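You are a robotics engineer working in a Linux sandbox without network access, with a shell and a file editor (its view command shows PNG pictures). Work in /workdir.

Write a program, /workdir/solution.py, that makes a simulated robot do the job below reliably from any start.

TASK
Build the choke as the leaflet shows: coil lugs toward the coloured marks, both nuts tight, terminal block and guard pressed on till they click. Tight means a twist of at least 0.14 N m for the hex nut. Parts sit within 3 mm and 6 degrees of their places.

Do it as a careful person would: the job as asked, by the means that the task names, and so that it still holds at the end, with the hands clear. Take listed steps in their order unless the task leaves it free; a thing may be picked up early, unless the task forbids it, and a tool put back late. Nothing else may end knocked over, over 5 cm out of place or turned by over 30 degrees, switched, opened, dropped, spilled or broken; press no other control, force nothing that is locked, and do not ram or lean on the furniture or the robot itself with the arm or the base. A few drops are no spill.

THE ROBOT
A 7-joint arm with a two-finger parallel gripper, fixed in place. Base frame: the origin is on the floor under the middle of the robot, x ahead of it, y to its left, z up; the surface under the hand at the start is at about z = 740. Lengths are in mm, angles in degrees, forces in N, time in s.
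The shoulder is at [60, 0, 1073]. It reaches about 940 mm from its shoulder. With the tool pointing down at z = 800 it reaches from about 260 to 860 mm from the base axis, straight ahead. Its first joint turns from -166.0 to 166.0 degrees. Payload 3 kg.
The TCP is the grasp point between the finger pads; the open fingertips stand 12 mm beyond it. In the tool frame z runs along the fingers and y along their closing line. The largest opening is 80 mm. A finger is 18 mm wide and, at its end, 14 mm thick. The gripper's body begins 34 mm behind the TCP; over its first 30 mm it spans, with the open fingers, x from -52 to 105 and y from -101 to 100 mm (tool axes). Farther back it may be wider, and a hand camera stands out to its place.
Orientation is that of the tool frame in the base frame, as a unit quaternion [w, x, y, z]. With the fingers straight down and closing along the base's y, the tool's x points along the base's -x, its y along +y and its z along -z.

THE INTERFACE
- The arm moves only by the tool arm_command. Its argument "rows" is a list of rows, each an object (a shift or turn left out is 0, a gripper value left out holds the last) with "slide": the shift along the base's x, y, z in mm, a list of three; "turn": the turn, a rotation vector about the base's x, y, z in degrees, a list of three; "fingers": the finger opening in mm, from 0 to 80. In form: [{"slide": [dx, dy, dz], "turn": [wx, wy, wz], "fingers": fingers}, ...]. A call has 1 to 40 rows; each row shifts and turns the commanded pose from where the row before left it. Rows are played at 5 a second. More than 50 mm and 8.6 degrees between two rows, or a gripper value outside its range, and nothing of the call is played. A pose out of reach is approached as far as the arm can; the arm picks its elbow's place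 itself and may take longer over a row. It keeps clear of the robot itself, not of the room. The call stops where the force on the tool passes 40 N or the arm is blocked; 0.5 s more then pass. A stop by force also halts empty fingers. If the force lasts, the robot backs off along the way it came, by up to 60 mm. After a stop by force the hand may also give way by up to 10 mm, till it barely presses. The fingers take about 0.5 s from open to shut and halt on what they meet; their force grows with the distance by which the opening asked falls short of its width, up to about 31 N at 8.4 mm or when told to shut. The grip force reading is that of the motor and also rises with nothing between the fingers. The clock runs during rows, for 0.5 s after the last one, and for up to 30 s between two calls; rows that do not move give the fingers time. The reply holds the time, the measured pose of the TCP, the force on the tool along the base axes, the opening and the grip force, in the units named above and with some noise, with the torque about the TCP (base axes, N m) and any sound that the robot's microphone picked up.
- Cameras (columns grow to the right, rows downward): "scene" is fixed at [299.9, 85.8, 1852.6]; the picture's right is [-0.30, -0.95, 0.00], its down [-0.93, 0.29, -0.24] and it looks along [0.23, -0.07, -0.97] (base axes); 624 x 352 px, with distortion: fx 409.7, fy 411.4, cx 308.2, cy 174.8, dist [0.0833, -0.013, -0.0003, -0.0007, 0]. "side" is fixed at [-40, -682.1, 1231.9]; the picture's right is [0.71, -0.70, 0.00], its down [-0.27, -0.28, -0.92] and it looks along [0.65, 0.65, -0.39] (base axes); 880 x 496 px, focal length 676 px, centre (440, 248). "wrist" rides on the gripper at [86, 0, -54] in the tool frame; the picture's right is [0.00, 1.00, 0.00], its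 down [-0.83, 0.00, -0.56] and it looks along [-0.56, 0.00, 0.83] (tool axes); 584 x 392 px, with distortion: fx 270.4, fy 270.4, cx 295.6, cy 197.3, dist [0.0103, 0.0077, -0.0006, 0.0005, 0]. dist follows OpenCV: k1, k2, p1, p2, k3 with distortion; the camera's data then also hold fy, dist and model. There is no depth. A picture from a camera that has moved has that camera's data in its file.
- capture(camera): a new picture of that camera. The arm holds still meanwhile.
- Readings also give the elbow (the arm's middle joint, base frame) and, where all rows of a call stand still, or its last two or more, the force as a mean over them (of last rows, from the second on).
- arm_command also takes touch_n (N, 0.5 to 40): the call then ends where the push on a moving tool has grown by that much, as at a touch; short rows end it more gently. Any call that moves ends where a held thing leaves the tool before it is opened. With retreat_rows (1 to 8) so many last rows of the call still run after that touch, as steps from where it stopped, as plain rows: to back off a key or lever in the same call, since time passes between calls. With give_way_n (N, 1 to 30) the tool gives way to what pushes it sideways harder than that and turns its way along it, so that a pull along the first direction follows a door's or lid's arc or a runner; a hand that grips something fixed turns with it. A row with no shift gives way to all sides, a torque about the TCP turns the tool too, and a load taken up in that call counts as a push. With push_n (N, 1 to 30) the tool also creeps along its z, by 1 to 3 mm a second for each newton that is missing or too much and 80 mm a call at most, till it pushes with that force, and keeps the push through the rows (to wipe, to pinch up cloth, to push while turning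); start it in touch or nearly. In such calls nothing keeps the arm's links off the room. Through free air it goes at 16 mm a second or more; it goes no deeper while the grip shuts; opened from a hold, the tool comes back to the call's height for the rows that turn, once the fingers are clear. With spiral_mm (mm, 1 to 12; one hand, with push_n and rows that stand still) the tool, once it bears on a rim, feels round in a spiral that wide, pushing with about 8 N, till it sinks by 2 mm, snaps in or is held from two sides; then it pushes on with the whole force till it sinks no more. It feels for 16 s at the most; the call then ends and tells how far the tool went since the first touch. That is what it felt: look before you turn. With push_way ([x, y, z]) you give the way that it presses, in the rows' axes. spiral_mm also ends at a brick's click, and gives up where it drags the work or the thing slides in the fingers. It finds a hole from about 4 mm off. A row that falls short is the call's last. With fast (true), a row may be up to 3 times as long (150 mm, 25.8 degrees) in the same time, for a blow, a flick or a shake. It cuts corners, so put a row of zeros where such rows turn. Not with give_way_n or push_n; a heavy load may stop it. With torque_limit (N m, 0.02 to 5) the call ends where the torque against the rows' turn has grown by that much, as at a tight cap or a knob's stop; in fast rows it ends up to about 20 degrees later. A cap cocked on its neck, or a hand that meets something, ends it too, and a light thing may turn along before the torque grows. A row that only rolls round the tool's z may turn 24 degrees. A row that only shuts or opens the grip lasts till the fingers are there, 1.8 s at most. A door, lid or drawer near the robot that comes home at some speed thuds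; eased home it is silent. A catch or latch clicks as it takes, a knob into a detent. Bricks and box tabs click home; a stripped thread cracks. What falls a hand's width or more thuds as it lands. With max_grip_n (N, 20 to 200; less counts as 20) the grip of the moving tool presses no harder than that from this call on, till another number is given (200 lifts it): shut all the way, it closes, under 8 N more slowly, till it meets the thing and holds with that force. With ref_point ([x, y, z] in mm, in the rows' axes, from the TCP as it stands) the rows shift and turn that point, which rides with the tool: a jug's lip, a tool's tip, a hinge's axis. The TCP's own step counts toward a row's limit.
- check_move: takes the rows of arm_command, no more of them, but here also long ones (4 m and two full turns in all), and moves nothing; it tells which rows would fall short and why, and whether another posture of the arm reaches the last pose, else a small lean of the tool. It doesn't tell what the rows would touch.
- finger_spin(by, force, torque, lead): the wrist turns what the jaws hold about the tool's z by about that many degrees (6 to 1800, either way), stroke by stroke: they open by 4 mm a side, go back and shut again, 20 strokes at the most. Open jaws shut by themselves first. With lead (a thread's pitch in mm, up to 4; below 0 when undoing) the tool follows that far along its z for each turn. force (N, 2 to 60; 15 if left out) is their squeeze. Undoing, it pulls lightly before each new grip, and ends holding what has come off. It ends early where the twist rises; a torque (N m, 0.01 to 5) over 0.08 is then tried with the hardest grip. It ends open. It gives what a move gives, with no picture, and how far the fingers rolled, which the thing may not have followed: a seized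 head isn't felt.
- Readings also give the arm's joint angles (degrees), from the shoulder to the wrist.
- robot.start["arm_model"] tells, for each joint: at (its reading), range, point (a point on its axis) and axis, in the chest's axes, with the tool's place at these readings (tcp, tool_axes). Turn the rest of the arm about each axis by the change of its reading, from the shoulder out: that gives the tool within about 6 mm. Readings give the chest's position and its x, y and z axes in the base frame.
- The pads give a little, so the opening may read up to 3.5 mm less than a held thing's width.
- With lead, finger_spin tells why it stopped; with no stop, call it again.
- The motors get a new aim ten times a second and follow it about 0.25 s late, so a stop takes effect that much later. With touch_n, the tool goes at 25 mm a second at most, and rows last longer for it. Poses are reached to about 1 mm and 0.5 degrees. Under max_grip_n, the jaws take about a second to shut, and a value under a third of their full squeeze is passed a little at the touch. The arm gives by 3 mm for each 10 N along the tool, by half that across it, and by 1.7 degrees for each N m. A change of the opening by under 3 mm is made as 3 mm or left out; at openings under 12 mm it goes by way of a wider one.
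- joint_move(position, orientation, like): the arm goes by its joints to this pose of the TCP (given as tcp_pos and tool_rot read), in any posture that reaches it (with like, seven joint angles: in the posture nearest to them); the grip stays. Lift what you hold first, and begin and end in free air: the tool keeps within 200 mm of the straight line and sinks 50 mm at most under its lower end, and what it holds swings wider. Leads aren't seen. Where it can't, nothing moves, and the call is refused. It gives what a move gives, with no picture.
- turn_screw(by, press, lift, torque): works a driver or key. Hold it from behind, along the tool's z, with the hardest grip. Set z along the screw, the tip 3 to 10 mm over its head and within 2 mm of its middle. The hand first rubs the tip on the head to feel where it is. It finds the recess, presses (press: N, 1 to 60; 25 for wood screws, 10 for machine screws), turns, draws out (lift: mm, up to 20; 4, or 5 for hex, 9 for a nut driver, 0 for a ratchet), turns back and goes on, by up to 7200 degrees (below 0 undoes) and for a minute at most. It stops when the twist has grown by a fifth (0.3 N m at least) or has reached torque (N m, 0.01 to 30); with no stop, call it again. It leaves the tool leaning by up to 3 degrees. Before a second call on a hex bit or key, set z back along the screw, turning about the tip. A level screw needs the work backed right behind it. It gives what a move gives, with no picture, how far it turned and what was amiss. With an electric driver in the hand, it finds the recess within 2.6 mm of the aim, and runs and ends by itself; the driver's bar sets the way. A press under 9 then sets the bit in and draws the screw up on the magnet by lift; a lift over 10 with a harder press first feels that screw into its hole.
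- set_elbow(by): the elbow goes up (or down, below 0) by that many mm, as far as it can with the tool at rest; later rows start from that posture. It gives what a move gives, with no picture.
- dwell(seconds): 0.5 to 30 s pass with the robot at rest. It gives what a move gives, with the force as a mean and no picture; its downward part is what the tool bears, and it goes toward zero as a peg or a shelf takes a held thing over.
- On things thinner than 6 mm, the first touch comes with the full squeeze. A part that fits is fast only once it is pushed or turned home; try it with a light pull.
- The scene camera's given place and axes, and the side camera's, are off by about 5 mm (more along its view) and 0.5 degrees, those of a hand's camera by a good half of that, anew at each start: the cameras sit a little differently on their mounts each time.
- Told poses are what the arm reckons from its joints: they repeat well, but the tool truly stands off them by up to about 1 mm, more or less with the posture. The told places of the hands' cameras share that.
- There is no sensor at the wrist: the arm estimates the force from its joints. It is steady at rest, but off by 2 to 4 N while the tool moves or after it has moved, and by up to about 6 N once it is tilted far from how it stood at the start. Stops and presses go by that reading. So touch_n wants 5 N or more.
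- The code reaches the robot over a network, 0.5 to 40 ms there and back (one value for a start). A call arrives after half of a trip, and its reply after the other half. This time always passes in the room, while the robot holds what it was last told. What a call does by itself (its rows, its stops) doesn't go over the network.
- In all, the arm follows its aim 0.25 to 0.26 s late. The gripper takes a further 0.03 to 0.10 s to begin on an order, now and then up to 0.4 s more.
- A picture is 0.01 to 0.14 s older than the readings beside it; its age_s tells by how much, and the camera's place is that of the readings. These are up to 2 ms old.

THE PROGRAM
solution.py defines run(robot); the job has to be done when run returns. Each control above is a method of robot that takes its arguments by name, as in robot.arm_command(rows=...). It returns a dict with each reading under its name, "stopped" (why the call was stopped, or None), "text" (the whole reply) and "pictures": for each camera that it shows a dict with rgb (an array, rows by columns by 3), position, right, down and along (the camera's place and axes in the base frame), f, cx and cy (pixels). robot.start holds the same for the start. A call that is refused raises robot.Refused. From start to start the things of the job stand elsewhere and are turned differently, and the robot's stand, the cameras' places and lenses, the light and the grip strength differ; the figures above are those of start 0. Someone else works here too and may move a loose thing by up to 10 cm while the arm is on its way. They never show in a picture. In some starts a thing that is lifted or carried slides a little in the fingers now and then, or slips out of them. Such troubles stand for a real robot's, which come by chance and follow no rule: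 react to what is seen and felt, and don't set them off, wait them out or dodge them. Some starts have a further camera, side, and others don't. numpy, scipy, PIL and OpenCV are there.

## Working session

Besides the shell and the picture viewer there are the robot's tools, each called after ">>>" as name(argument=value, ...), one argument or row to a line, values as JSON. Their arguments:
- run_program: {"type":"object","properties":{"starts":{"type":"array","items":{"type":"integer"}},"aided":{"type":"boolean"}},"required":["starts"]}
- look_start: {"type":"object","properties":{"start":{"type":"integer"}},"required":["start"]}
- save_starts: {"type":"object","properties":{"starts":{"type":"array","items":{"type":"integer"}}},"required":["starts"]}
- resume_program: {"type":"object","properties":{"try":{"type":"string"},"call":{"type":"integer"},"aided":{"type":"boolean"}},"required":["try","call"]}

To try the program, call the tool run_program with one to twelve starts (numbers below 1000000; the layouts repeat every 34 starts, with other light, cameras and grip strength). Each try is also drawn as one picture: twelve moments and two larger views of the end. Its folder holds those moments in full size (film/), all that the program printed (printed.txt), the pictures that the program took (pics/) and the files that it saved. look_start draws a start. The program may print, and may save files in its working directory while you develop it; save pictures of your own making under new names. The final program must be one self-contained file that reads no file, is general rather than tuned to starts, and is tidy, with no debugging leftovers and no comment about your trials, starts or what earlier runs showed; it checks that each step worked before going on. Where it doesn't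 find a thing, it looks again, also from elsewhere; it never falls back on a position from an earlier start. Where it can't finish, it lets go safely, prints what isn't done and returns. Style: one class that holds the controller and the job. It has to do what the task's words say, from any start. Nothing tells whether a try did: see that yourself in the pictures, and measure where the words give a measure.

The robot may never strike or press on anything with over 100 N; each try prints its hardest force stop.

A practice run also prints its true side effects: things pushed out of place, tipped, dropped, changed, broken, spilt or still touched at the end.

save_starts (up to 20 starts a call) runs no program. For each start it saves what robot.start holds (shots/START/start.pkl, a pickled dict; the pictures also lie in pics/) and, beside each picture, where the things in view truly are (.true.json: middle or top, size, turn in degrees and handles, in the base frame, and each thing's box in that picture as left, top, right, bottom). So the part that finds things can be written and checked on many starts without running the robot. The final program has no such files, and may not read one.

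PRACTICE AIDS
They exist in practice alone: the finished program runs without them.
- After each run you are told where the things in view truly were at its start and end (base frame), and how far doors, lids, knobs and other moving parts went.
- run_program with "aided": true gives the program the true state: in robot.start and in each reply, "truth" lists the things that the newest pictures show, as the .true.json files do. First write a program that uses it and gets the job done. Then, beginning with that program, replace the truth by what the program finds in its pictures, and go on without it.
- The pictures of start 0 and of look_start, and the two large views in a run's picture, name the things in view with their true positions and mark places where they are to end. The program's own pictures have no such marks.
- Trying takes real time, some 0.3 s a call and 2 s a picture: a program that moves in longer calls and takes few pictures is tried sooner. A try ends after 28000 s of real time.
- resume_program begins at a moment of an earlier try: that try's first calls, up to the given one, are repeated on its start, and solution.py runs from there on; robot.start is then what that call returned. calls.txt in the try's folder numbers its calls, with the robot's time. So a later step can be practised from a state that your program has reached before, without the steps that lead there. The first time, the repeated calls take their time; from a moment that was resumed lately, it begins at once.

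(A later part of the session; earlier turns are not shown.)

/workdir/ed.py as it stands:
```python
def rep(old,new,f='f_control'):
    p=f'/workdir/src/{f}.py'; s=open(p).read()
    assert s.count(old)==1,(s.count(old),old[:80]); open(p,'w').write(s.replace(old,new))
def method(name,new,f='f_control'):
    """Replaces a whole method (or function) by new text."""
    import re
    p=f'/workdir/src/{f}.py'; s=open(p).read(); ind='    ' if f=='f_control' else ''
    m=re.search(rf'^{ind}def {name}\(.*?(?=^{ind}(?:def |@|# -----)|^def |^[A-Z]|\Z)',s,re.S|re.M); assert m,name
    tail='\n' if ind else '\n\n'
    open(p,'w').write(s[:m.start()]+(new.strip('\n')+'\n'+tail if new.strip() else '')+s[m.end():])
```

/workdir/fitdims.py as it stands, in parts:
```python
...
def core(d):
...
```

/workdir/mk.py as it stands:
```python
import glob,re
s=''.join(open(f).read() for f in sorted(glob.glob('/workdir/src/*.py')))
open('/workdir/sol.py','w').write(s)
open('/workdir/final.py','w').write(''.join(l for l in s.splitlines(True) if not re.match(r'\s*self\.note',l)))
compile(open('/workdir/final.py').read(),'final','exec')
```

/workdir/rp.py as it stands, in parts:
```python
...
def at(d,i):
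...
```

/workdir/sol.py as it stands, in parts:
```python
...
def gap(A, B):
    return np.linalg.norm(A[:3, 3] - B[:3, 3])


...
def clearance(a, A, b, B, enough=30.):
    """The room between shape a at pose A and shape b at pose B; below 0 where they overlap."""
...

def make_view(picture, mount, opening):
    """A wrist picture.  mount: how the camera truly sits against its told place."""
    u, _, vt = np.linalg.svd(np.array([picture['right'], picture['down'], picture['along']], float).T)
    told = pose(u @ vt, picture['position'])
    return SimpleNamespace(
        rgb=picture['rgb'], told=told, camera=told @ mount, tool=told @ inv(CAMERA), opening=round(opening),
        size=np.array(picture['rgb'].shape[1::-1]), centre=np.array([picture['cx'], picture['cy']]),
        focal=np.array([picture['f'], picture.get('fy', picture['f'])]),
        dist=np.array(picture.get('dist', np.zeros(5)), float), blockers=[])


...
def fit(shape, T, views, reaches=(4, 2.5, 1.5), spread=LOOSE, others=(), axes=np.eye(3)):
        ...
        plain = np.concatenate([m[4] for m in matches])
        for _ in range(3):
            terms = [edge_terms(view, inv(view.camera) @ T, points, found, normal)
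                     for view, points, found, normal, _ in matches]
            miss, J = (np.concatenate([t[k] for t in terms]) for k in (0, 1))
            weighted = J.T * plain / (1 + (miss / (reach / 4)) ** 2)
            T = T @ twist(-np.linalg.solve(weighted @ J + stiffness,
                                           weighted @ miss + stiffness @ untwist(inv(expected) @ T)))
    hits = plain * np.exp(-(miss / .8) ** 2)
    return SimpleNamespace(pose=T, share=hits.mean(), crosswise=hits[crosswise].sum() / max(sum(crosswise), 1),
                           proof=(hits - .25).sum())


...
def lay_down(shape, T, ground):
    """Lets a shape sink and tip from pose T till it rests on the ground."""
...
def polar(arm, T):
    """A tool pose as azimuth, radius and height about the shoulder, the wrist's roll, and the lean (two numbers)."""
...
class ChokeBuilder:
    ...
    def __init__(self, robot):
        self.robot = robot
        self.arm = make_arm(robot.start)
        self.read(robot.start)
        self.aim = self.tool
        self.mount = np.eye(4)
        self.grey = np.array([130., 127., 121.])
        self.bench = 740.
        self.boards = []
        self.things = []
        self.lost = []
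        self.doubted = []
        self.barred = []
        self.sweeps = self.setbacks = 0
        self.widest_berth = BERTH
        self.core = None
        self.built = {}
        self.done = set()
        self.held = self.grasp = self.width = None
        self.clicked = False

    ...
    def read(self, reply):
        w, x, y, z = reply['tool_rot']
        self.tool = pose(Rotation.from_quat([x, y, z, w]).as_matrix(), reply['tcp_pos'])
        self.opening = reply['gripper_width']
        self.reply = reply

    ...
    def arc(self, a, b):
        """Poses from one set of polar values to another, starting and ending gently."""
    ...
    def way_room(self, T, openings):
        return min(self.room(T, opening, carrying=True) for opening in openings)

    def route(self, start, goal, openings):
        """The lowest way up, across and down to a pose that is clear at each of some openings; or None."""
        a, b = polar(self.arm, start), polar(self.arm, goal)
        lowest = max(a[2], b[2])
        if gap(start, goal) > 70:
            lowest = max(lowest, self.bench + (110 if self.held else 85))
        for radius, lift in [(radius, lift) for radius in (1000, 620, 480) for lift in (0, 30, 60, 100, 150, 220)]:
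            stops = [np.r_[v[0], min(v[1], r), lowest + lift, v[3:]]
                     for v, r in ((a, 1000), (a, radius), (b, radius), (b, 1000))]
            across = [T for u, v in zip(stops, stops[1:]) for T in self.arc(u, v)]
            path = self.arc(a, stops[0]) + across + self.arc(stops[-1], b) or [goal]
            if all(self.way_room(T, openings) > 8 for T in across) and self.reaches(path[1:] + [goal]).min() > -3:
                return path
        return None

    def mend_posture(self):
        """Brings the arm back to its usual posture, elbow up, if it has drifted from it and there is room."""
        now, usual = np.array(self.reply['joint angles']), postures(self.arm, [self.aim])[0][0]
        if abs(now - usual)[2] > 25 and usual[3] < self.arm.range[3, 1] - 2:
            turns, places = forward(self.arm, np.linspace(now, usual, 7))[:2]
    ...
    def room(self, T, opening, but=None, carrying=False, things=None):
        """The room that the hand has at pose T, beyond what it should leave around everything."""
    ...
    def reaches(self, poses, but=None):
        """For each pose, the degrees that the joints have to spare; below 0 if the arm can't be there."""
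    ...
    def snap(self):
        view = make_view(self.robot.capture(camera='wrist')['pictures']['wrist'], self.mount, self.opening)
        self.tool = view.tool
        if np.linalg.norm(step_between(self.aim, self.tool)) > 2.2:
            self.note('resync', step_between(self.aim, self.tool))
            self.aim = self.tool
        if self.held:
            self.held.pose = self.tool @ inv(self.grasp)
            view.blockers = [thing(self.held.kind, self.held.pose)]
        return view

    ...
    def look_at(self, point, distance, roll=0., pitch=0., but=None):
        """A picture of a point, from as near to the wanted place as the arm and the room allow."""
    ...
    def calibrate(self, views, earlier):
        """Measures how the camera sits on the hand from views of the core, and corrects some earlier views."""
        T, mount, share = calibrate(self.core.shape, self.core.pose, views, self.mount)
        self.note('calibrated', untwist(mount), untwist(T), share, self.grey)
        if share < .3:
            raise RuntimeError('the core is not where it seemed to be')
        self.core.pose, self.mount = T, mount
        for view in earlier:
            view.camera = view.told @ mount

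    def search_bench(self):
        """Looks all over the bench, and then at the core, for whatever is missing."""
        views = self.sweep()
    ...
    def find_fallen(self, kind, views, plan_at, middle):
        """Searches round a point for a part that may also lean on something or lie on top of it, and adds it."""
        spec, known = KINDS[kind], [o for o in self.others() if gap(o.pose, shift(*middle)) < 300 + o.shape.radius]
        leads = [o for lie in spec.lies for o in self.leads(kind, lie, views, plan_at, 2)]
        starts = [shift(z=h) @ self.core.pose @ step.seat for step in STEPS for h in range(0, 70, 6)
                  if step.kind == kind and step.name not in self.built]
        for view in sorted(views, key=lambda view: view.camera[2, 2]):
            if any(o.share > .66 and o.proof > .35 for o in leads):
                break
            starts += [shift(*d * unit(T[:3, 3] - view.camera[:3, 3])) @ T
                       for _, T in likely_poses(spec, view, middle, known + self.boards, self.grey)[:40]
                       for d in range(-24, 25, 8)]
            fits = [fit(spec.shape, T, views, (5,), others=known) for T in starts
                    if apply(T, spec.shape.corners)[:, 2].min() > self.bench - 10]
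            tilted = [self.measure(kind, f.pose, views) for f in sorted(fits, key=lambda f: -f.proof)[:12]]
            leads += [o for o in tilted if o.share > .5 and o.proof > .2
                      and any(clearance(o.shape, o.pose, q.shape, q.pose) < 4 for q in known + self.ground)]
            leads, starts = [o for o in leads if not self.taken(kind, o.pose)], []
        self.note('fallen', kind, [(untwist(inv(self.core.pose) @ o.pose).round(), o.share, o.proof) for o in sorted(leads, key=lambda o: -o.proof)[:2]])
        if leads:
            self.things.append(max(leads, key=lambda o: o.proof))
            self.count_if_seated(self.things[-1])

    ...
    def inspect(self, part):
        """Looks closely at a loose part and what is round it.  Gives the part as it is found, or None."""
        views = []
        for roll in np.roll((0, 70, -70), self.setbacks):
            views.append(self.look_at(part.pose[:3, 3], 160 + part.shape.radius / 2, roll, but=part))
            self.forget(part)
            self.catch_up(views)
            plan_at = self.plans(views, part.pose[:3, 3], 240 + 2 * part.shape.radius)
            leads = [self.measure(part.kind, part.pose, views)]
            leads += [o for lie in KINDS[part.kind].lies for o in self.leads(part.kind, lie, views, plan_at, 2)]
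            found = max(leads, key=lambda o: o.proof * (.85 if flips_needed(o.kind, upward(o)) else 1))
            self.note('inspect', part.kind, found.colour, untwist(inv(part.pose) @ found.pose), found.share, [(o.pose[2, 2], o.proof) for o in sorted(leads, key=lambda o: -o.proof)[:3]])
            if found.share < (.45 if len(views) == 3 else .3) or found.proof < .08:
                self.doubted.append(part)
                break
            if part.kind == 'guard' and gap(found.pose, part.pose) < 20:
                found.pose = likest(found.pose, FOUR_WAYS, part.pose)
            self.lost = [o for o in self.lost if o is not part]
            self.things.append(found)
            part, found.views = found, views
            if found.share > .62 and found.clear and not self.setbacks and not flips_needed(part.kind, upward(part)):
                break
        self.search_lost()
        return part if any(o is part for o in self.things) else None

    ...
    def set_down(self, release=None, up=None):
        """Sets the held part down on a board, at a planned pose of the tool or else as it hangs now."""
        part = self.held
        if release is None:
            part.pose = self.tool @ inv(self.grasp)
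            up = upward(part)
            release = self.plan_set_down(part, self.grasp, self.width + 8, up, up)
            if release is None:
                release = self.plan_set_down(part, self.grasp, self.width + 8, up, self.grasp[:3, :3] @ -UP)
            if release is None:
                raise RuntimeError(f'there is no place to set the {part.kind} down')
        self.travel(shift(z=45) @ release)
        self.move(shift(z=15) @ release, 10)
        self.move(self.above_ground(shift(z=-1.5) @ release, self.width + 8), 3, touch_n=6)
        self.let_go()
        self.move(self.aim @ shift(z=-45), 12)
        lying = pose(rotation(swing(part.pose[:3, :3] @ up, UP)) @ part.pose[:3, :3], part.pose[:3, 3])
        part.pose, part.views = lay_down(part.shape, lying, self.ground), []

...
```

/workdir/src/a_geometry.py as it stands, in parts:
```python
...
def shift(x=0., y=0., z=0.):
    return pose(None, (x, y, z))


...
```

```bash
cd /workdir; cat rp.py dev.py; tail -22 runs/028_start74/notes.txt | cut -c1-170; grep -h calibrated runs/02[1-8]*/notes.txt | awk '{print $(NF-2),$(NF-1),$NF}' | tr -d '[]' | awk 'NR%2==0{printf "%d ", ($1+$2+$3)/3}'; echo; grep calibrated runs/028_start70/notes.txt | cut -c1-250
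```

```text
"""offline replay helper: b=at(dir,i) gives a builder with the world as believed at view i"""
import pickle,sol,dev
from sol import *
from show import load,draw,sheet,crop
class Fake:
    class Refused(Exception): pass
    start=pickle.load(open('/workdir/shots/0/start.pkl','rb')); n=0
class Off(dev.Dev):
    def note(self,*w): print(*map(dev.fmt,w))
_L={}
def at(d,i):
    L=_L[d]=_L.get(d) or load('runs/'+d); b=Off(Fake()); S=list(pickle.load(open(f'runs/{d}/states.pkl','rb')).values())
    b.grey,b.mount=(S[0]['grey'],S[0]['mount']) if S else (np.array([176.,170,161]),inv(L[-1][0].told)@L[-1][0].camera); b.L=L
    for k,T,h in L[i][1]:
        o=thing(k,T,margin={'core':2.,'leaflet':8.}.get(k,.6 if 'board' in k else 3.)); (b.boards if 'board' in k else b.things).append(o)
        if k=='core': b.core=o
    for o in b.things:
        for s in STEPS:
            if s.kind==o.kind and gap(o.pose,b.core.pose@s.seat)<3: b.count_as_built(s,o); o.colour=s.colour
    b.aim=b.tool=L[i][0].tool; b.V=[v for v,_ in L]
    return b
import sys,time,pickle,traceback,copy; sys.path.insert(0,'/workdir')
import sol
from sol import *
np.set_printoptions(suppress=True,precision=2,linewidth=250)
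def fmt(w):
    if isinstance(w,(float,np.floating)): return f'{w:.2f}'
    if isinstance(w,(tuple,list)): return '('+' '.join(map(fmt,w))+')'
    return str(w).replace('\n',' ')
class Dev(ChokeBuilder):
    drop=0; drop_at=None; drops=0; window=(0,16); most=99; dropped=()
    def note(self,*w): print(f"{self.reply['clock']:.0f}",f'c{self.robot.n}',f'v{len(self.log)-1}',f'cpu{time.process_time()-self.t0:.0f}',*map(fmt,w),file=self.out,flush=True)
    def note_stop(self,ended):
        if not ended: self.note('stop',str(self.reply['stopped']).replace('the force on the tool ','').split(';')[0],self.tool[:3,3],self.reply['ft_force'],np.round(self.reply['joint angles']))
        if self.reply.get('heard'): self.note('heard',self.reply['heard'])
    def take(self,part,g):
        ok=super().take(part,g)
        self.drop_at=None
        if ok and self.drops<self.most and self.rng.random()<(self.drop.get(part.kind,0) if isinstance(self.drop,dict) else self.drop) and (part.kind not in self.dropped or part.kind in('collar','coil')): self.drop_at=self.reply['clock']+self.rng.uniform(*self.window)
        return ok
    def follow(self,path,opening=None,**o):
        if self.held and self.drop_at is not None and not o and opening is None:
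            k=max(0,int((self.drop_at-self.reply['clock'])*5))
            if k<len(path):
                self.drop_at=None; self.drops+=1; self.dropped=self.dropped+(self.held.kind,)
                if k: super().follow(path[:k])
                self.note('DROP',self.held.kind,untwist(inv(self.core.pose)@self.tool@inv(self.grasp)).round())
                super().follow([self.aim]*2,min(80,self.opening+12)); self.opening=0; self.check_hold()
        return super().follow(path,opening,**o)
    def snap(self):
        v=super().snap(); w=copy.copy(v); w.blockers=[]; w.rgb=cv2.imencode('.png',v.rgb)[1]
        self.log.append((w,[(o.kind,o.pose.copy(),o is self.held) for o in self.boards+self.things])); return v
    def do(self,step):
        self.states[(step.name,self.robot.n)]=self.state()
        if step.name in self.odd and not self.held: self.lay(step,self.odd.pop(step.name))
        super().do(step)
    odd={}
    def lay(b,st,ups):
        """lays a part in an odd way on purpose, then forgets it as if it had slipped"""
        real=sol.flips_needed
        try:
            part=b.inspect(b.choose(st))
            for up in ups:
                now=upward(part); up=np.array(up,float)
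                sol.flips_needed=lambda kind,u: 0 if (u@up>.9 or abs(up[2])<.5 and u@up<-.9) else 1 if u@now>.9 else 2
                b.is_of_use=lambda *a: True
                for _ in range(3):
                    if b.carry(part,st) and not sol.flips_needed(part.kind,upward(part)): break
                b.note('LAID',part.kind,upward(part),part.pose[:3,3])
        finally: sol.flips_needed=real; vars(b).pop('is_of_use',0)
        b.forget(part); raise RuntimeError('laid oddly')
    def state(self):
        def bare(o): return dict(kind=o.kind,pose=o.pose.copy(),colour=o.colour,seated=o.seated,margin=o.margin,name=next((n for n,b in self.built.items() if b is o),None),held=o is self.held)
        return dict(ground=[bare(o) for o in self.boards],things=[bare(o) for o in self.things],lost=[bare(o) for o in self.lost],done=set(self.done),aim=self.aim,mount=self.mount,grey=self.grey,grasp=self.grasp,width=self.width)
    def restore(self,s):
        def full(d):
            o=thing(d['kind'],d['pose'],margin=d['margin']); o.colour=d['colour']; o.seated=d['seated']
            if d['name']: self.built[d['name']]=o
            if d['held']: self.held=o
            if d['kind']=='core': self.core=o
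            return o
        self.boards=[full(d) for d in s['ground']]; self.things=[full(d) for d in s['things']]; self.lost=[full(d) for d in s.get('lost',[])]
        self.done=set(s.get('done',self.built))
        self.aim,self.mount,self.grey,self.grasp,self.width=(s[k] for k in('aim','mount','grey','grasp','width'))
class Count:
    def __init__(s,r): s.r=r; s.n=0; s.start=r.start; s.Refused=r.Refused
    def __getattr__(s,k):
        f=getattr(s.r,k)
        def g(**kw): s.n+=1; return f(**kw)
        return g
def run(robot,resume=None,last=None,**drop):
    b=Dev(Count(robot)); b.out=open('notes.txt','w'); b.log=[]; b.states={}; b.t0=time.process_time(); vars(b).update(drop)
    b.rng=np.random.default_rng(int(robot.start['pictures']['scene']['rgb'].sum()) if robot.start.get('pictures',{}).get('scene') else 0)
    if resume:
        d,call=resume; key,s=next((k,s) for k,s in pickle.load(open(f'/workdir/runs/{d}/states.pkl','rb')).items() if k[1]==call)
        b.restore(s); b.robot.n=call; b.survey=lambda:None
    if last is not None:
        todo=b.to_do; b.to_do=lambda: [s for s in todo() if STEPS.index(s)<=last]
    try: b.run()
    except Exception: traceback.print_exc(file=b.out); print('CRASH')
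    b.note('END'); b.out.close(); pickle.dump(b.log,open('log.pkl','wb')); pickle.dump(b.states,open('states.pkl','wb'))
def fetch_only(robot,names,**kw):
    """survey, then only take the named steps' parts and set them down again"""
    def job(b):
        b.attempt('survey',b.survey,3)
        for st in STEPS:
            if st.name in names:
                b.note('STEP',st.name)
                def act():
                    if not b.held: b.fetch(st)
                    b.note('FETCHED'); b.set_down()
                b.attempt(st.name,act,4)
    Dev.run=job; run(robot,**kw)
441 c242 v76 cpu89 inspect coil green [-0.19  0.02  0.05  0.52 -0.59  0.32] 0.60 ((-0.01 0.19))
445 c244 v77 cpu91 inspect coil green [-0.2   0.45 -0.15  0.45 -0.15 -0.18] 0.64 ((0.00 0.31))
449 c246 v78 cpu93 inspect coil green [ 0.3   0.44  0.2  -0.04 -0.05  0.04] 0.68 ((0.00 0.56))
449 c246 v78 cpu93 direct None
449 c246 v78 cpu93 move coil None
449 c246 v78 cpu95 push coil (True [-28.52   3.97   0.9   -0.03   0.07  -0.  ] [ -7.93 881.51 804.12   0.    -0.   -31.  ])
459 c250 v79 cpu95 stop stopped in row 7: changed by as much as was asked [ 934.  -121.9  813.5] (0.10 -0.80 0.20) [-6. 77. -4. 43.  5. 29. -2.]
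462 c251 v79 cpu95 stop None [ 898.6 -116.8  804.4] (4.90 -0.80 7.20) [-5. 66. -3. 66.  6. 17. -3.]
463 c252 v79 cpu95 stop None [ 897.2 -116.5  828.4] (1.90 0.10 -1.40) [-6. 62. -3. 68.  6. 19. -3.]
466 c254 v80 cpu97 inspect coil green [ 2.39  1.01  5.93 -6.76 -6.94 89.8 ] 0.37 ((0.00 0.04))
471 c256 v81 cpu97 SETBACK there is no clear way for the arm
472 c257 v81 cpu97 STEP green coil
473 c259 v82 cpu98 SETBACK there is no clear way for the arm
475 c260 v82 cpu98 STEP green coil
476 c262 v83 cpu99 SETBACK there is no clear way for the arm
477 c263 v83 cpu99 STEP green coil
478 c265 v84 cpu99 SETBACK there is no clear way for the arm
479 c266 v84 cpu99 STEP green coil
480 c268 v85 cpu100 SETBACK there is no clear way for the arm
482 c269 v85 cpu100 STEP green coil
483 c271 v86 cpu101 SETBACK there is no clear way for the arm
485 c273 v86 cpu101 END
153 120 139 123 130 122 147 108 110 132 104 129 125 124 131 119 118 110 134 88 174 108 119 128 120 140 143 132 118 101 118 148 111 153 129 106 134 149 117 127 117 133 118 120 130 122 151 122 143 118 169 130 135 127 148 125 163 105 141 107 101 137 114 76 129 166 80 72 169 66 123 98 134 112 131 161 141 115 142 112 131 121 
36 c24 v10 cpu3 calibrated [ 2.65 -0.81 -4.14  0.21  0.06  0.1 ] [471.9  406.14 740.12  -0.03  -0.05 128.07] 0.55 [130. 127. 121.]
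58 c34 v15 cpu7 calibrated [ 3.8  -1.96 -2.48 -0.08  0.07 -0.07] [471.94 407.75 739.93   0.06  -0.01 128.31] 0.58 [102. 101.  92.]
```

```bash
cd /workdir; cat src/e_arm.py | sed -n 1,72p; grep -n "def thing" -A8 src/*.py
```

```text
# ---------------------------------------------------------------- the arm

FOREARM_RADIUS = 62.
CLEAR_OF_STRETCH = (0, 0, 0, 22, 0, 35, 0)  # added to the joints' lower limits, to keep elbow and wrist bent
ELBOW_ASIDE = (0, 0, 0, 4, 0, 0, 0)  # added to the upper limits: the arm folds further by swinging its elbow aside


def make_arm(start):
    model, chest = start['arm_model'], np.array(start['chest position'], float)
    u, _, vt = np.linalg.svd(np.array(model['tool_axes'], float).T)
    return SimpleNamespace(at=np.array(model['at'], float), range=np.array(model['range'], float),
                           points=np.array(model['point'], float) + chest, axes=unit(np.array(model['axis'], float)),
                           tool=pose(u @ vt, np.array(model['tcp']) + chest))


def forward(arm, joints):
    """For each row of joint angles: the tool's turn and place, and a point and the axis of each joint."""
    R, p = np.tile(np.eye(3), (len(joints), 1, 1)), np.zeros((len(joints), 3))
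    points, axes = [], []
    for point, axis, change in zip(arm.points, arm.axes, np.radians(joints - arm.at).T):
        points.append(R @ point + p)
        axes.append(R @ axis)
        K = np.cross(np.eye(3), axis)
        R = R @ (np.eye(3) + np.sin(change)[:, None, None] * K + (1 - np.cos(change))[:, None, None] * (K @ K))
        p = points[-1] - R @ point
    return R @ arm.tool[:3, :3], R @ arm.tool[:3, 3] + p, np.stack(points, 1), np.stack(axes, 1)


def polar(arm, T):
    """A tool pose as azimuth, radius and height about the shoulder, the wrist's roll, and the lean (two numbers)."""
    out = T[:3, 3] - arm.points[0]
    local = (turn('z', -heading(out)) @ T)[:3, :3]
    lean = swing(-UP, local[:, 2])
    roll = wrap(heading(-(rotation(-lean) @ local)[:, 0]), -arm.range[6].mean())
    return np.array([heading(out), np.hypot(*out[:2]), T[2, 3], roll, *lean[:2]])


def from_polar(arm, values):
    azimuth, radius, z, roll, *lean = values
    return (shift(*arm.points[0, :2]) @ turn('z', azimuth) @ pose(rotation([*lean, 0]), (radius, 0, z))
            @ turn('z', roll) @ DOWN)


def postures(arm, poses):
    """The joint angles for each tool pose, elbow up, and the degrees left to the nearest joint's limit.

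    A pose out of reach has less than none left.
    """
    poses = np.array(poses)
    joints = np.array([[p[0], 20, 0, 110, 0, 50, -p[3]] for p in (polar(arm, T) for T in poses)], float)
    low, high = arm.range.T + (CLEAR_OF_STRETCH, ELBOW_ASIDE)
    freedom = np.array([1, 1, .1, 1, 1, 1, 1])
    for _ in range(30):
        R, p, points, axes = forward(arm, joints)
        error = np.c_[(poses[:, :3, 3] - p) / 300,
                      Rotation.from_matrix(poses[:, :3, :3] @ R.transpose(0, 2, 1)).as_rotvec()]
        J = np.concatenate([np.cross(axes, p[:, None] - points) / 300, axes], 2)
        solved = np.linalg.solve((J * freedom[:, None]).transpose(0, 2, 1) @ J + 1e-3 * np.eye(6), error[..., None])
        change = np.degrees((J @ solved)[..., 0] * freedom)
        change *= np.minimum(1, 25 / (np.abs(change).max(1, keepdims=True) + 1e-9))
        joints = np.clip(joints + change, low - 3, high + 3)
    spare = np.minimum(joints - low, high - joints).min(1)
    return joints, np.where(np.linalg.norm(error, axis=1) < .004, spare, -10.)


def forearms(arm, joints):
    """For each posture, the middles of balls that cover the wrist and the forearm."""
    _, _, points, axes = forward(arm, joints)
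    wrist, elbow, side = points[:, 5], points[:, 3], axes[:, 5]
    return np.stack([wrist + k * (elbow - wrist) + s * side for k, s in
                     ((0, -65), (0, 0), (0, 65), (.25, -45), (.25, 45), (.5, 0), (.75, 0), (1, 0))], 1)

src/b_parts.py:196:def thing(kind, T, shape=None, margin=3.):
src/b_parts.py-197-    """Something in the room.
src/b_parts.py-198-
src/b_parts.py-199-    margin: the room that the hand leaves around it; views: close pictures of it; height: of a nut over its seat.
src/b_parts.py-200-    """
src/b_parts.py-201-    return SimpleNamespace(kind=kind, pose=T, shape=shape or KINDS[kind].shape, margin=margin, colour=None,
src/b_parts.py-202-                           seated=False, views=[], height=None)
src/b_parts.py-203-
src/b_parts.py-204-
```

```bash
cd /workdir; export OMP_NUM_THREADS=1 OPENBLAS_NUM_THREADS=1; cat > x.py <<'E'
from rp import *
b=at('028_start74',85)
b.opening=80
print(polar(b.arm,b.aim), b.reaches([b.aim]), b.room(b.aim,80))
for h in (0,30,60,100): print(h,b.reaches([shift(z=h)@b.aim]))
goals=[]
def tr(goal,opening=None):
    goals.append(goal); print('goal',polar(b.arm,goal), b.route(b.aim,goal,[80]) is not None); raise RuntimeError
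b.travel=tr
for roll,pitch in ((-75, 10), (0, 30), (75, 10)):
    try: b.look_at(np.r_[900,-120,780],270,roll,pitch,but=b.core)
    except RuntimeError: pass
for i in range(80,87):
    if i<len(b.V): print(i,polar(b.arm,b.V[i].tool))
g=goals[0]
a,c=polar(b.arm,b.aim),polar(b.arm,g)
for radius,lift in ((1000,0),(620,0),(620,60)):
    lowest=max(a[2],c[2])
    stops = [np.r_[v[0], min(v[1], r), lowest + lift, v[3:]] for v, r in ((a, 1000), (a, radius), (c, radius), (c, 1000))]
    across = [T for u, v in zip(stops, stops[1:]) for T in b.arc(u, v)]
    path = b.arc(a, stops[0]) + across + b.arc(stops[-1], c)
    print(b.reaches(path).round())
E
python x.py
```

```text
[ -4.24 801.86 946.08 -48.64  -1.64  -1.13] [12.62] 22.0
0 [12.62]
30 [5.72]
60 [-10.]
100 [-10.]
goal [ -4.45 799.02 946.3  -48.68  -1.5   -1.32] True
goal [  -8.13  738.42 1069.26    0.      0.      6.  ] False
goal [-11.81 799.02 946.3   48.68   1.5   -1.32] True
80 [ -9.52 824.05 855.07  41.48   8.02  -9.19]
81 [ -4.23 801.9  946.09 -48.7   -1.65  -1.13]
82 [ -4.24 801.86 945.98 -48.64  -1.65  -1.13]
83 [ -4.24 801.86 946.08 -48.64  -1.64  -1.13]
84 [ -4.24 801.85 945.97 -48.64  -1.64  -1.13]
85 [ -4.24 801.86 946.08 -48.64  -1.64  -1.13]
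86 [ -4.24 801.86 945.98 -48.64  -1.64  -1.13]
[14. 16. 17.]
[26. 42. 55. 50. 47. 46. 46. 45. 45. 47. 49. 55. 43. 28. 17.]
[ 11.   6. -10. -10.  19.  38.  55.  57.  54.  53.  53.  53.  53.  54.  57.  56.  39.  22.  -1.   6.  12.  15.  17.]
```

```bash
cd /workdir; export OMP_NUM_THREADS=1 OPENBLAS_NUM_THREADS=1; head -14 src/a_geometry.py; cat > x.py <<'E'
import glob,re,collections,numpy as np
S=collections.defaultdict(list)
for f in sorted(glob.glob('runs/02[1-8]*/notes.txt')):
    L=open(f).read().splitlines()
    for i,l in enumerate(L[:-1]):
        m=re.search(r'inspect (\w+) \w+ \[.*?\] ([\d.]+)',l)
        if m and ' direct ' in L[i+1]: S[m[1]].append((float(m[2]),f[5:-10]))
for k,v in S.items():
    v.sort(); print(k,len(v),np.percentile([a for a,_ in v],[5,25,50]).round(2),v[:6])
E
python x.py; grep -n "yoke" runs/028_start70/notes.txt | cut -c1-150 | head -24
```

```text
"""Builds the three-phase choke that the leaflet shows, guided by the wrist camera.

Lengths are in mm and angles in degrees unless a name says otherwise.  A pose is a 4x4 matrix.
"""
from contextlib import suppress
from functools import lru_cache
from itertools import islice
from types import SimpleNamespace

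import cv2
import numpy as np
from scipy.fft import fft2, ifft2, next_fast_len
from scipy.optimize import linprog
from scipy.spatial import ConvexHull
collar 498 [0.63 0.72 0.78] [(0.47, '028_start70'), (0.48, '028_start70'), (0.51, '022_start31'), (0.51, '028_start70'), (0.54, '026_start58'), (0.54, '028_start70')]
coil 340 [0.6  0.69 0.74] [(0.46, '028_start70'), (0.49, '024_start47'), (0.49, '026_start58'), (0.5, '024_start47'), (0.5, '024_start47'), (0.5, '026_start58')]
yoke 114 [0.58 0.72 0.76] [(0.49, '028_start70'), (0.5, '024_start51'), (0.54, '024_start47'), (0.54, '028_start70'), (0.55, '024_start47'), (0.57, '024_start51')]
bar 147 [0.49 0.68 0.76] [(0.45, '022_start31'), (0.45, '022_start31'), (0.46, '022_start31'), (0.46, '022_start31'), (0.47, '022_start31'), (0.47, '022_start31')]
nut 182 [0.6  0.66 0.75] [(0.5, '024_start41'), (0.5, '024_start41'), (0.54, '022_start23'), (0.54, '024_start42'), (0.56, '021_start4'), (0.57, '021_start7')]
block 137 [0.57 0.65 0.72] [(0.52, '027_start7'), (0.54, '026_start62'), (0.55, '026_start52'), (0.56, '026_start62'), (0.56, '026_start62'), (0.56, '026_start62')]
guard 126 [0.66 0.72 0.75] [(0.54, '022_start23'), (0.58, '028_start73'), (0.58, '028_start73'), (0.59, '028_start73'), (0.62, '028_start79'), (0.65, '023_start66')]
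20:58 c34 v15 cpu22 found yoke None [721.05  27.9  755.58   5.14  -2.76 149.12] 0.64 0.73
250:1150 c490 v166 cpu387 STEP iron yoke
252:1157 c493 v167 cpu387 inspect yoke None [-0.35  0.19  0.71  0.03 -0.15 -0.01] 0.62 ((1.00 0.26) (0.31 0.21))
253:1161 c495 v168 cpu388 inspect yoke None [ 0.06 -0.08 -0.54 -0.12 -0.15  0.07] 0.57 ((1.00 0.44) (1.00 0.44))
254:1167 c497 v169 cpu389 inspect yoke None [-0.01  0.04  0.03  0.23  0.1  -0.05] 0.58 ((1.00 0.69) (1.00 0.68))
262:1192 c510 v173 cpu391 DROP yoke [ 20.  33. 166.  -0.   0.  -0.]
264:1193 c511 v173 cpu391 SETBACK the yoke slipped out of the fingers
265:1194 c512 v173 cpu391 STEP iron yoke
267:1210 c519 v176 cpu407 fallen yoke (([ 27. 149.  12.  90.   3.   4.] 0.46 0.44) ([  25.  155.    6.    1. -102. -140.] 0.59 0.33))
268:1230 c521 v177 cpu407 inspect yoke None [ 0.03  0.07 -0.3  -0.1   0.18 -0.06] 0.57 ((-0.00 0.23) (-0.00 0.23))
269:1234 c523 v178 cpu408 inspect yoke None [-0.15 -0.48  0.13 -0.25 -0.08 -0.02] 0.54 ((0.00 0.39) (0.00 0.39) (1.00 0.18))
270:1238 c525 v179 cpu410 inspect yoke None [-0.06 -0.13  0.12 -0.06  0.03  0.07] 0.49 ((0.01 0.49) (0.01 0.49) (-0.10 0.21))
272:1238 c525 v179 cpu410 move yoke (22 -32 36 [-1.  0.  0.] [ 77.84 562.11 822.37  72.16 -55.21  17.77])
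276:1267 c539 v181 cpu411 inspect yoke None [ 0.82 -0.13  0.38 -0.82 -0.08 -0.24] 0.65 ((0.00 0.29) (0.00 0.29) (0.00 0.25))
277:1271 c541 v182 cpu412 inspect yoke None [-0.5   0.91 -0.52  0.39  0.1   0.3 ] 0.58 ((-0.00 0.47) (-0.00 0.47))
278:1276 c543 v183 cpu414 inspect yoke None [-0.2   0.   -0.17 -0.55  0.   -0.06] 0.54 ((-0.00 0.62) (0.00 0.61))
280:1276 c543 v183 cpu414 move yoke (24 62 38 [ 0. -0. -1.] [ 77.32 561.96 763.6  162.68   8.33  26.73])
283:1307 c557 v185 cpu415 inspect yoke None [  -1.26    0.19    0.39    0.04 -179.63   -0.05] 0.49 ((1.00 0.16) (-1.00 0.16))
284:1310 c559 v186 cpu416 inspect yoke None [-0.17  0.37  0.4   0.32  0.31 -0.15] 0.37 ((1.00 0.17) (1.00 0.16))
285:1314 c561 v187 cpu417 inspect yoke None [-0.18 -0.46 -0.63 -0.38 -0.62  0.38] 0.40 ((1.00 0.30) (1.00 0.30))
286:1329 c567 v190 cpu430 fallen yoke ()
289:1390 c597 v204 cpu452 fallen yoke ()
290:1419 c603 v207 cpu467 fallen yoke ()
292:1484 c632 v221 cpu490 fallen yoke ()
```

```bash
cd /workdir; export OMP_NUM_THREADS=1 OPENBLAS_NUM_THREADS=1; cat > x.py <<'E'
import glob,re,collections,numpy as np
R=[]
for f in sorted(glob.glob('runs/02[1-8]*/notes.txt')):
    L=open(f).read().splitlines(); c=[l for l in L if 'calibrated' in l]
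    if len(c)<2: continue
    cs=float(re.findall(r'\] ([\d.]+) \[',c[1])[-1]); s=[]
    for i,l in enumerate(L[:-1]):
        m=re.search(r'inspect (\w+) \w+ \[.*?\] ([\d.]+)',l)
        if m and ' direct ' in L[i+1]: s.append(float(m[2]))
    if s: R.append((cs,np.median(s),min(s),f[5:-10]))
R.sort()
for r in R[:10]: print(r)
print(np.percentile([r[0] for r in R],[10,25,50,75,90]),np.corrcoef([r[0] for r in R],[r[1] for r in R])[0,1],np.polyfit([r[0] for r in R],[r[1] for r in R],1))
E
python x.py
```

```text
(0.58, np.float64(0.545), 0.46, '028_start70')
(0.59, np.float64(0.63), 0.45, '022_start31')
(0.59, np.float64(0.7), 0.55, '023_start31')
(0.63, np.float64(0.685), 0.54, '022_start23')
(0.63, np.float64(0.69), 0.65, '025_start47')
(0.63, np.float64(0.725), 0.56, '022_start1')
(0.64, np.float64(0.64), 0.49, '024_start47')
(0.65, np.float64(0.64), 0.61, '026_start63')
(0.65, np.float64(0.65), 0.5, '024_start41')
(0.66, np.float64(0.58), 0.49, '026_start58')
[0.651  0.69   0.73   0.7575 0.77  ] 0.7910730417284828 [0.95811729 0.07070912]
```

```bash
cd /workdir; export OMP_NUM_THREADS=1 OPENBLAS_NUM_THREADS=1; cp -r src src_028; cat > x.py <<'E'
from ed import *
rep("from itertools import islice","from itertools import islice, product",'a_geometry')
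method('route','''
    def route(self, start, goal, openings):
        """The lowest way up, across and down to a pose that is clear at each of some openings; or None.

        Where an end is too far out for the arm to get high over it, the way slants there.
        """
        a, b = polar(self.arm, start), polar(self.arm, goal)
        lowest = max(a[2], b[2])
        if gap(start, goal) > 70:
            lowest = max(lowest, self.bench + (110 if self.held else 85))
        for sheer, radius, lift in product((np.inf, 100), (1000, 620, 480), (0, 30, 60, 100, 150, 220)):
            first, last = (np.r_[v[:2], max(v[2], min(lowest + lift, self.bench + sheer)), v[3:]] for v in (a, b))
            stops = [first, *(np.r_[v[0], min(v[1], radius), lowest + lift, v[3:]] for v in (a, b)), last]
            across = [T for u, v in zip(stops, stops[1:]) for T in self.arc(u, v)]
            path = self.arc(a, first) + across + self.arc(last, b) or [goal]
            if all(self.way_room(T, openings) > 8 for T in across) and self.reaches(path[1:] + [goal]).min() > -3:
                return path
        return None
''')
# clarity
rep('''def make_view(picture, mount, opening):
    """A wrist picture.  mount: how the camera truly sits against its told place."""''','''def make_view(picture, mount, clarity, opening):
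    """A wrist picture.  mount: how the camera truly sits against its told place; clarity: 1 unless it shows edges ill."""''','c_vision')
rep("float), blockers=[])","float), clarity=clarity, blockers=[])",'c_vision')
rep("    hits = plain * np.exp(-(miss / .8) ** 2)\n","    hits = plain * np.exp(-(miss / .8) ** 2) / views[0].clarity\n",'c_vision')
rep("        self.mount = np.eye(4)\n","        self.mount, self.clarity = np.eye(4), 1.\n")
rep("['wrist'], self.mount, self.opening)","['wrist'], self.mount, self.clarity, self.opening)")
rep('''        """Measures how the camera sits on the hand from views of the core, and corrects some earlier views."""''','''        """Measures how the camera sits and how well it sees from views of the core, and corrects earlier views."""''')
rep('''        self.core.pose, self.mount = T, mount
        for view in earlier:
            view.camera = view.told @ mount
''','''        self.core.pose, self.mount = T, mount
        if views is not earlier:
            self.clarity = np.clip(share / .7, .75, 1)
        for view in earlier:
            view.camera, view.clarity = view.told @ mount, self.clarity
''')
# handled parts
rep("seated=False, views=[], height=None)","seated=False, handled=False, views=[], height=None)",'b_parts')
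rep('''            if found.share < (.45 if len(views) == 3 else .3) or found.proof < .08:
''','''            found.handled = part.handled and gap(found.pose, part.pose) < 20
            if found.share < (.45 if len(views) == 3 and not found.handled else .3) or found.proof < .08:
''')
rep("        part.pose, part.views = lay_down(part.shape, lying, self.ground), []","        part.pose, part.views, part.handled = lay_down(part.shape, lying, self.ground), [], True")
rep('''            leads += [o for o in tilted if o.share > .5 and o.proof > .2
                      and any(clearance(o.shape, o.pose, q.shape, q.pose) < 4 for q in known + self.ground)]
''','''            leads += [o for o in tilted if o.share > .5 and o.proof > .2 and (o.colour or kind != 'coil') and any(
                clearance(o.shape, o.pose, q.shape, q.pose) < 4 for q in known + self.ground if q.kind != 'leaflet')]
''')
E
python x.py; python mk.py; grep -n "def load" -A8 show.py; grep -n "make_view\|SimpleNamespace(rgb" *.py | grep -v "^sol.py\|^final.py\|_old"
```

```text
3:def load(d=None):
4-    L=pickle.load(open((d or sorted(glob.glob('runs/*'))[-1])+'/log.pkl','rb'))
5-    for v,_ in L:
6-        if v.rgb.ndim<3: v.rgb=cv2.imdecode(v.rgb,1)
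7-    return L
8-def draw(v,items,s=1.5,crop=None,lines=True):
9-    im=cv2.resize(v.rgb[::-1,::-1,::-1],None,fx=s,fy=s,interpolation=cv2.INTER_CUBIC)
10-    O=[thing(k,T) for k,T,*_ in items if k in KINDS]; keep=v.blockers; v.blockers=[]
11-    for o in O if lines else []:
f2.py:4:V=[make_view(r['pictures']['wrist']) for t,r in L if 'wrist' in r['pictures']]
f3.py:19:    cam=list(r['pictures'])[0]; v=make_view(r['pictures'][cam]); T=pose(q2R(last['tool_rot']),last['tcp_pos'])
fitdims.py:85:    V=[make_view(r['pictures']['wrist']) for t,r in L if 'wrist' in r['pictures']]
geo.py:21:def make_view(pic):
mkworld.py:10:    V=[make_view(st['pictures'][c],np.eye(4),80) for c in st['pictures'] if c!='wrist']
x.py:23:rep('''def make_view(picture, mount, opening):
x.py:24:    """A wrist picture.  mount: how the camera truly sits against its told place."""''','''def make_view(picture, mount, clarity, opening):
```

```bash
cd /workdir; export OMP_NUM_THREADS=1 OPENBLAS_NUM_THREADS=1; cat > x.py <<'E'
import glob,re,collections,numpy as np
R=[]
for f in sorted(glob.glob('runs/02[1-8]*/notes.txt')):
    L=open(f).read().splitlines(); c=[l for l in L if 'calibrated' in l]
    if len(c)>=2: R.append([float(re.findall(r'\] ([\d.]+) \[',x)[-1]) for x in c[:2]])
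R=np.array(R); print(np.percentile(R,[5,25,50,75],axis=0),np.corrcoef(R.T)[0,1])
E
python x.py; sed -i "s/        if v.rgb.ndim<3: v.rgb=cv2.imdecode(v.rgb,1)/        if v.rgb.ndim<3: v.rgb=cv2.imdecode(v.rgb,1)\n        v.clarity=getattr(v,'clarity',1.)/" show.py; sed -i "s/aim=self.aim,mount=self.mount,/aim=self.aim,mount=self.mount,clarity=self.clarity,/; s/        self.done=set(s.get('done',self.built))/        self.done=set(s.get('done',self.built)); self.clarity=s.get('clarity',1.)/" dev.py
```

```text
[[0.592  0.63  ]
 [0.69   0.69  ]
 [0.72   0.73  ]
 [0.7575 0.7575]] 0.8770915086625376
```

```bash
cd /workdir; export OMP_NUM_THREADS=1 OPENBLAS_NUM_THREADS=1; cat > x.py <<'E'
from ed import *
rep('''        self.core.pose, self.mount = T, mount
        if views is not earlier:
            self.clarity = np.clip(share / .7, .75, 1)
''','''        self.core.pose, self.mount, self.clarity = T, mount, np.clip(share / .7, .75, 1)
''')
rep('''    margin: the room that the hand leaves around it; views: close pictures of it; height: of a nut over its seat.
''','''    margin: the room that the hand leaves around it; handled: the hand set it down there; views: close pictures of it;
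    height: of a nut over its seat.
''','b_parts')
rep('''    """A wrist picture.  mount: how the camera truly sits against its told place; clarity: 1 unless it shows edges ill."""''','''    """A wrist picture.  mount: how the camera truly sits against its told place; clarity: below 1 for a dull camera."""''','c_vision')
E
python x.py; python mk.py
cat > x.py <<'E'
from rp import *
b=at('028_start74',85)
b.opening=80
def tr(goal,opening=None):
    print('goal',polar(b.arm,goal), b.route(b.aim,goal,[80]) is not None); raise RuntimeError
b.travel=tr
for roll,pitch in ((-75, 10), (0, 30), (75, 10)):
    try: b.look_at(np.r_[900,-120,780],270,roll,pitch,but=b.core)
    except RuntimeError: pass
E
python x.py; python -m pyflakes final.py 2>&1 | head; python -m pycodestyle --max-line-length=125 final.py 2>&1 | head; awk 'length>120' final.py | wc -l; awk 'length>125' final.py | cut -c1-140; (python dry.py all > v/dry.txt 2>&1 &)
```

```text
goal [ -4.45 799.02 946.3  -48.68  -1.5   -1.32] True
goal [  -8.13  738.42 1069.26    0.      0.      6.  ] True
goal [-11.81 799.02 946.3   48.68   1.5   -1.32] True
python3.13: No module named pyflakes
python3.13: No module named pycodestyle
23
BERTH, NARROW_BERTH = 5., .8  # the most room that the fingers leave round anything: as a rule, and where there is no other way
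                        and all(self.free_above(poses[k] @ G @ shift(z=-d), opening, things=self.others(part)) for d in (0, 45))):
        count = int(np.abs(apply(motion(1) @ part.pose, part.shape.corners) - apply(part.pose, part.shape.corners)).max() / 3)
```

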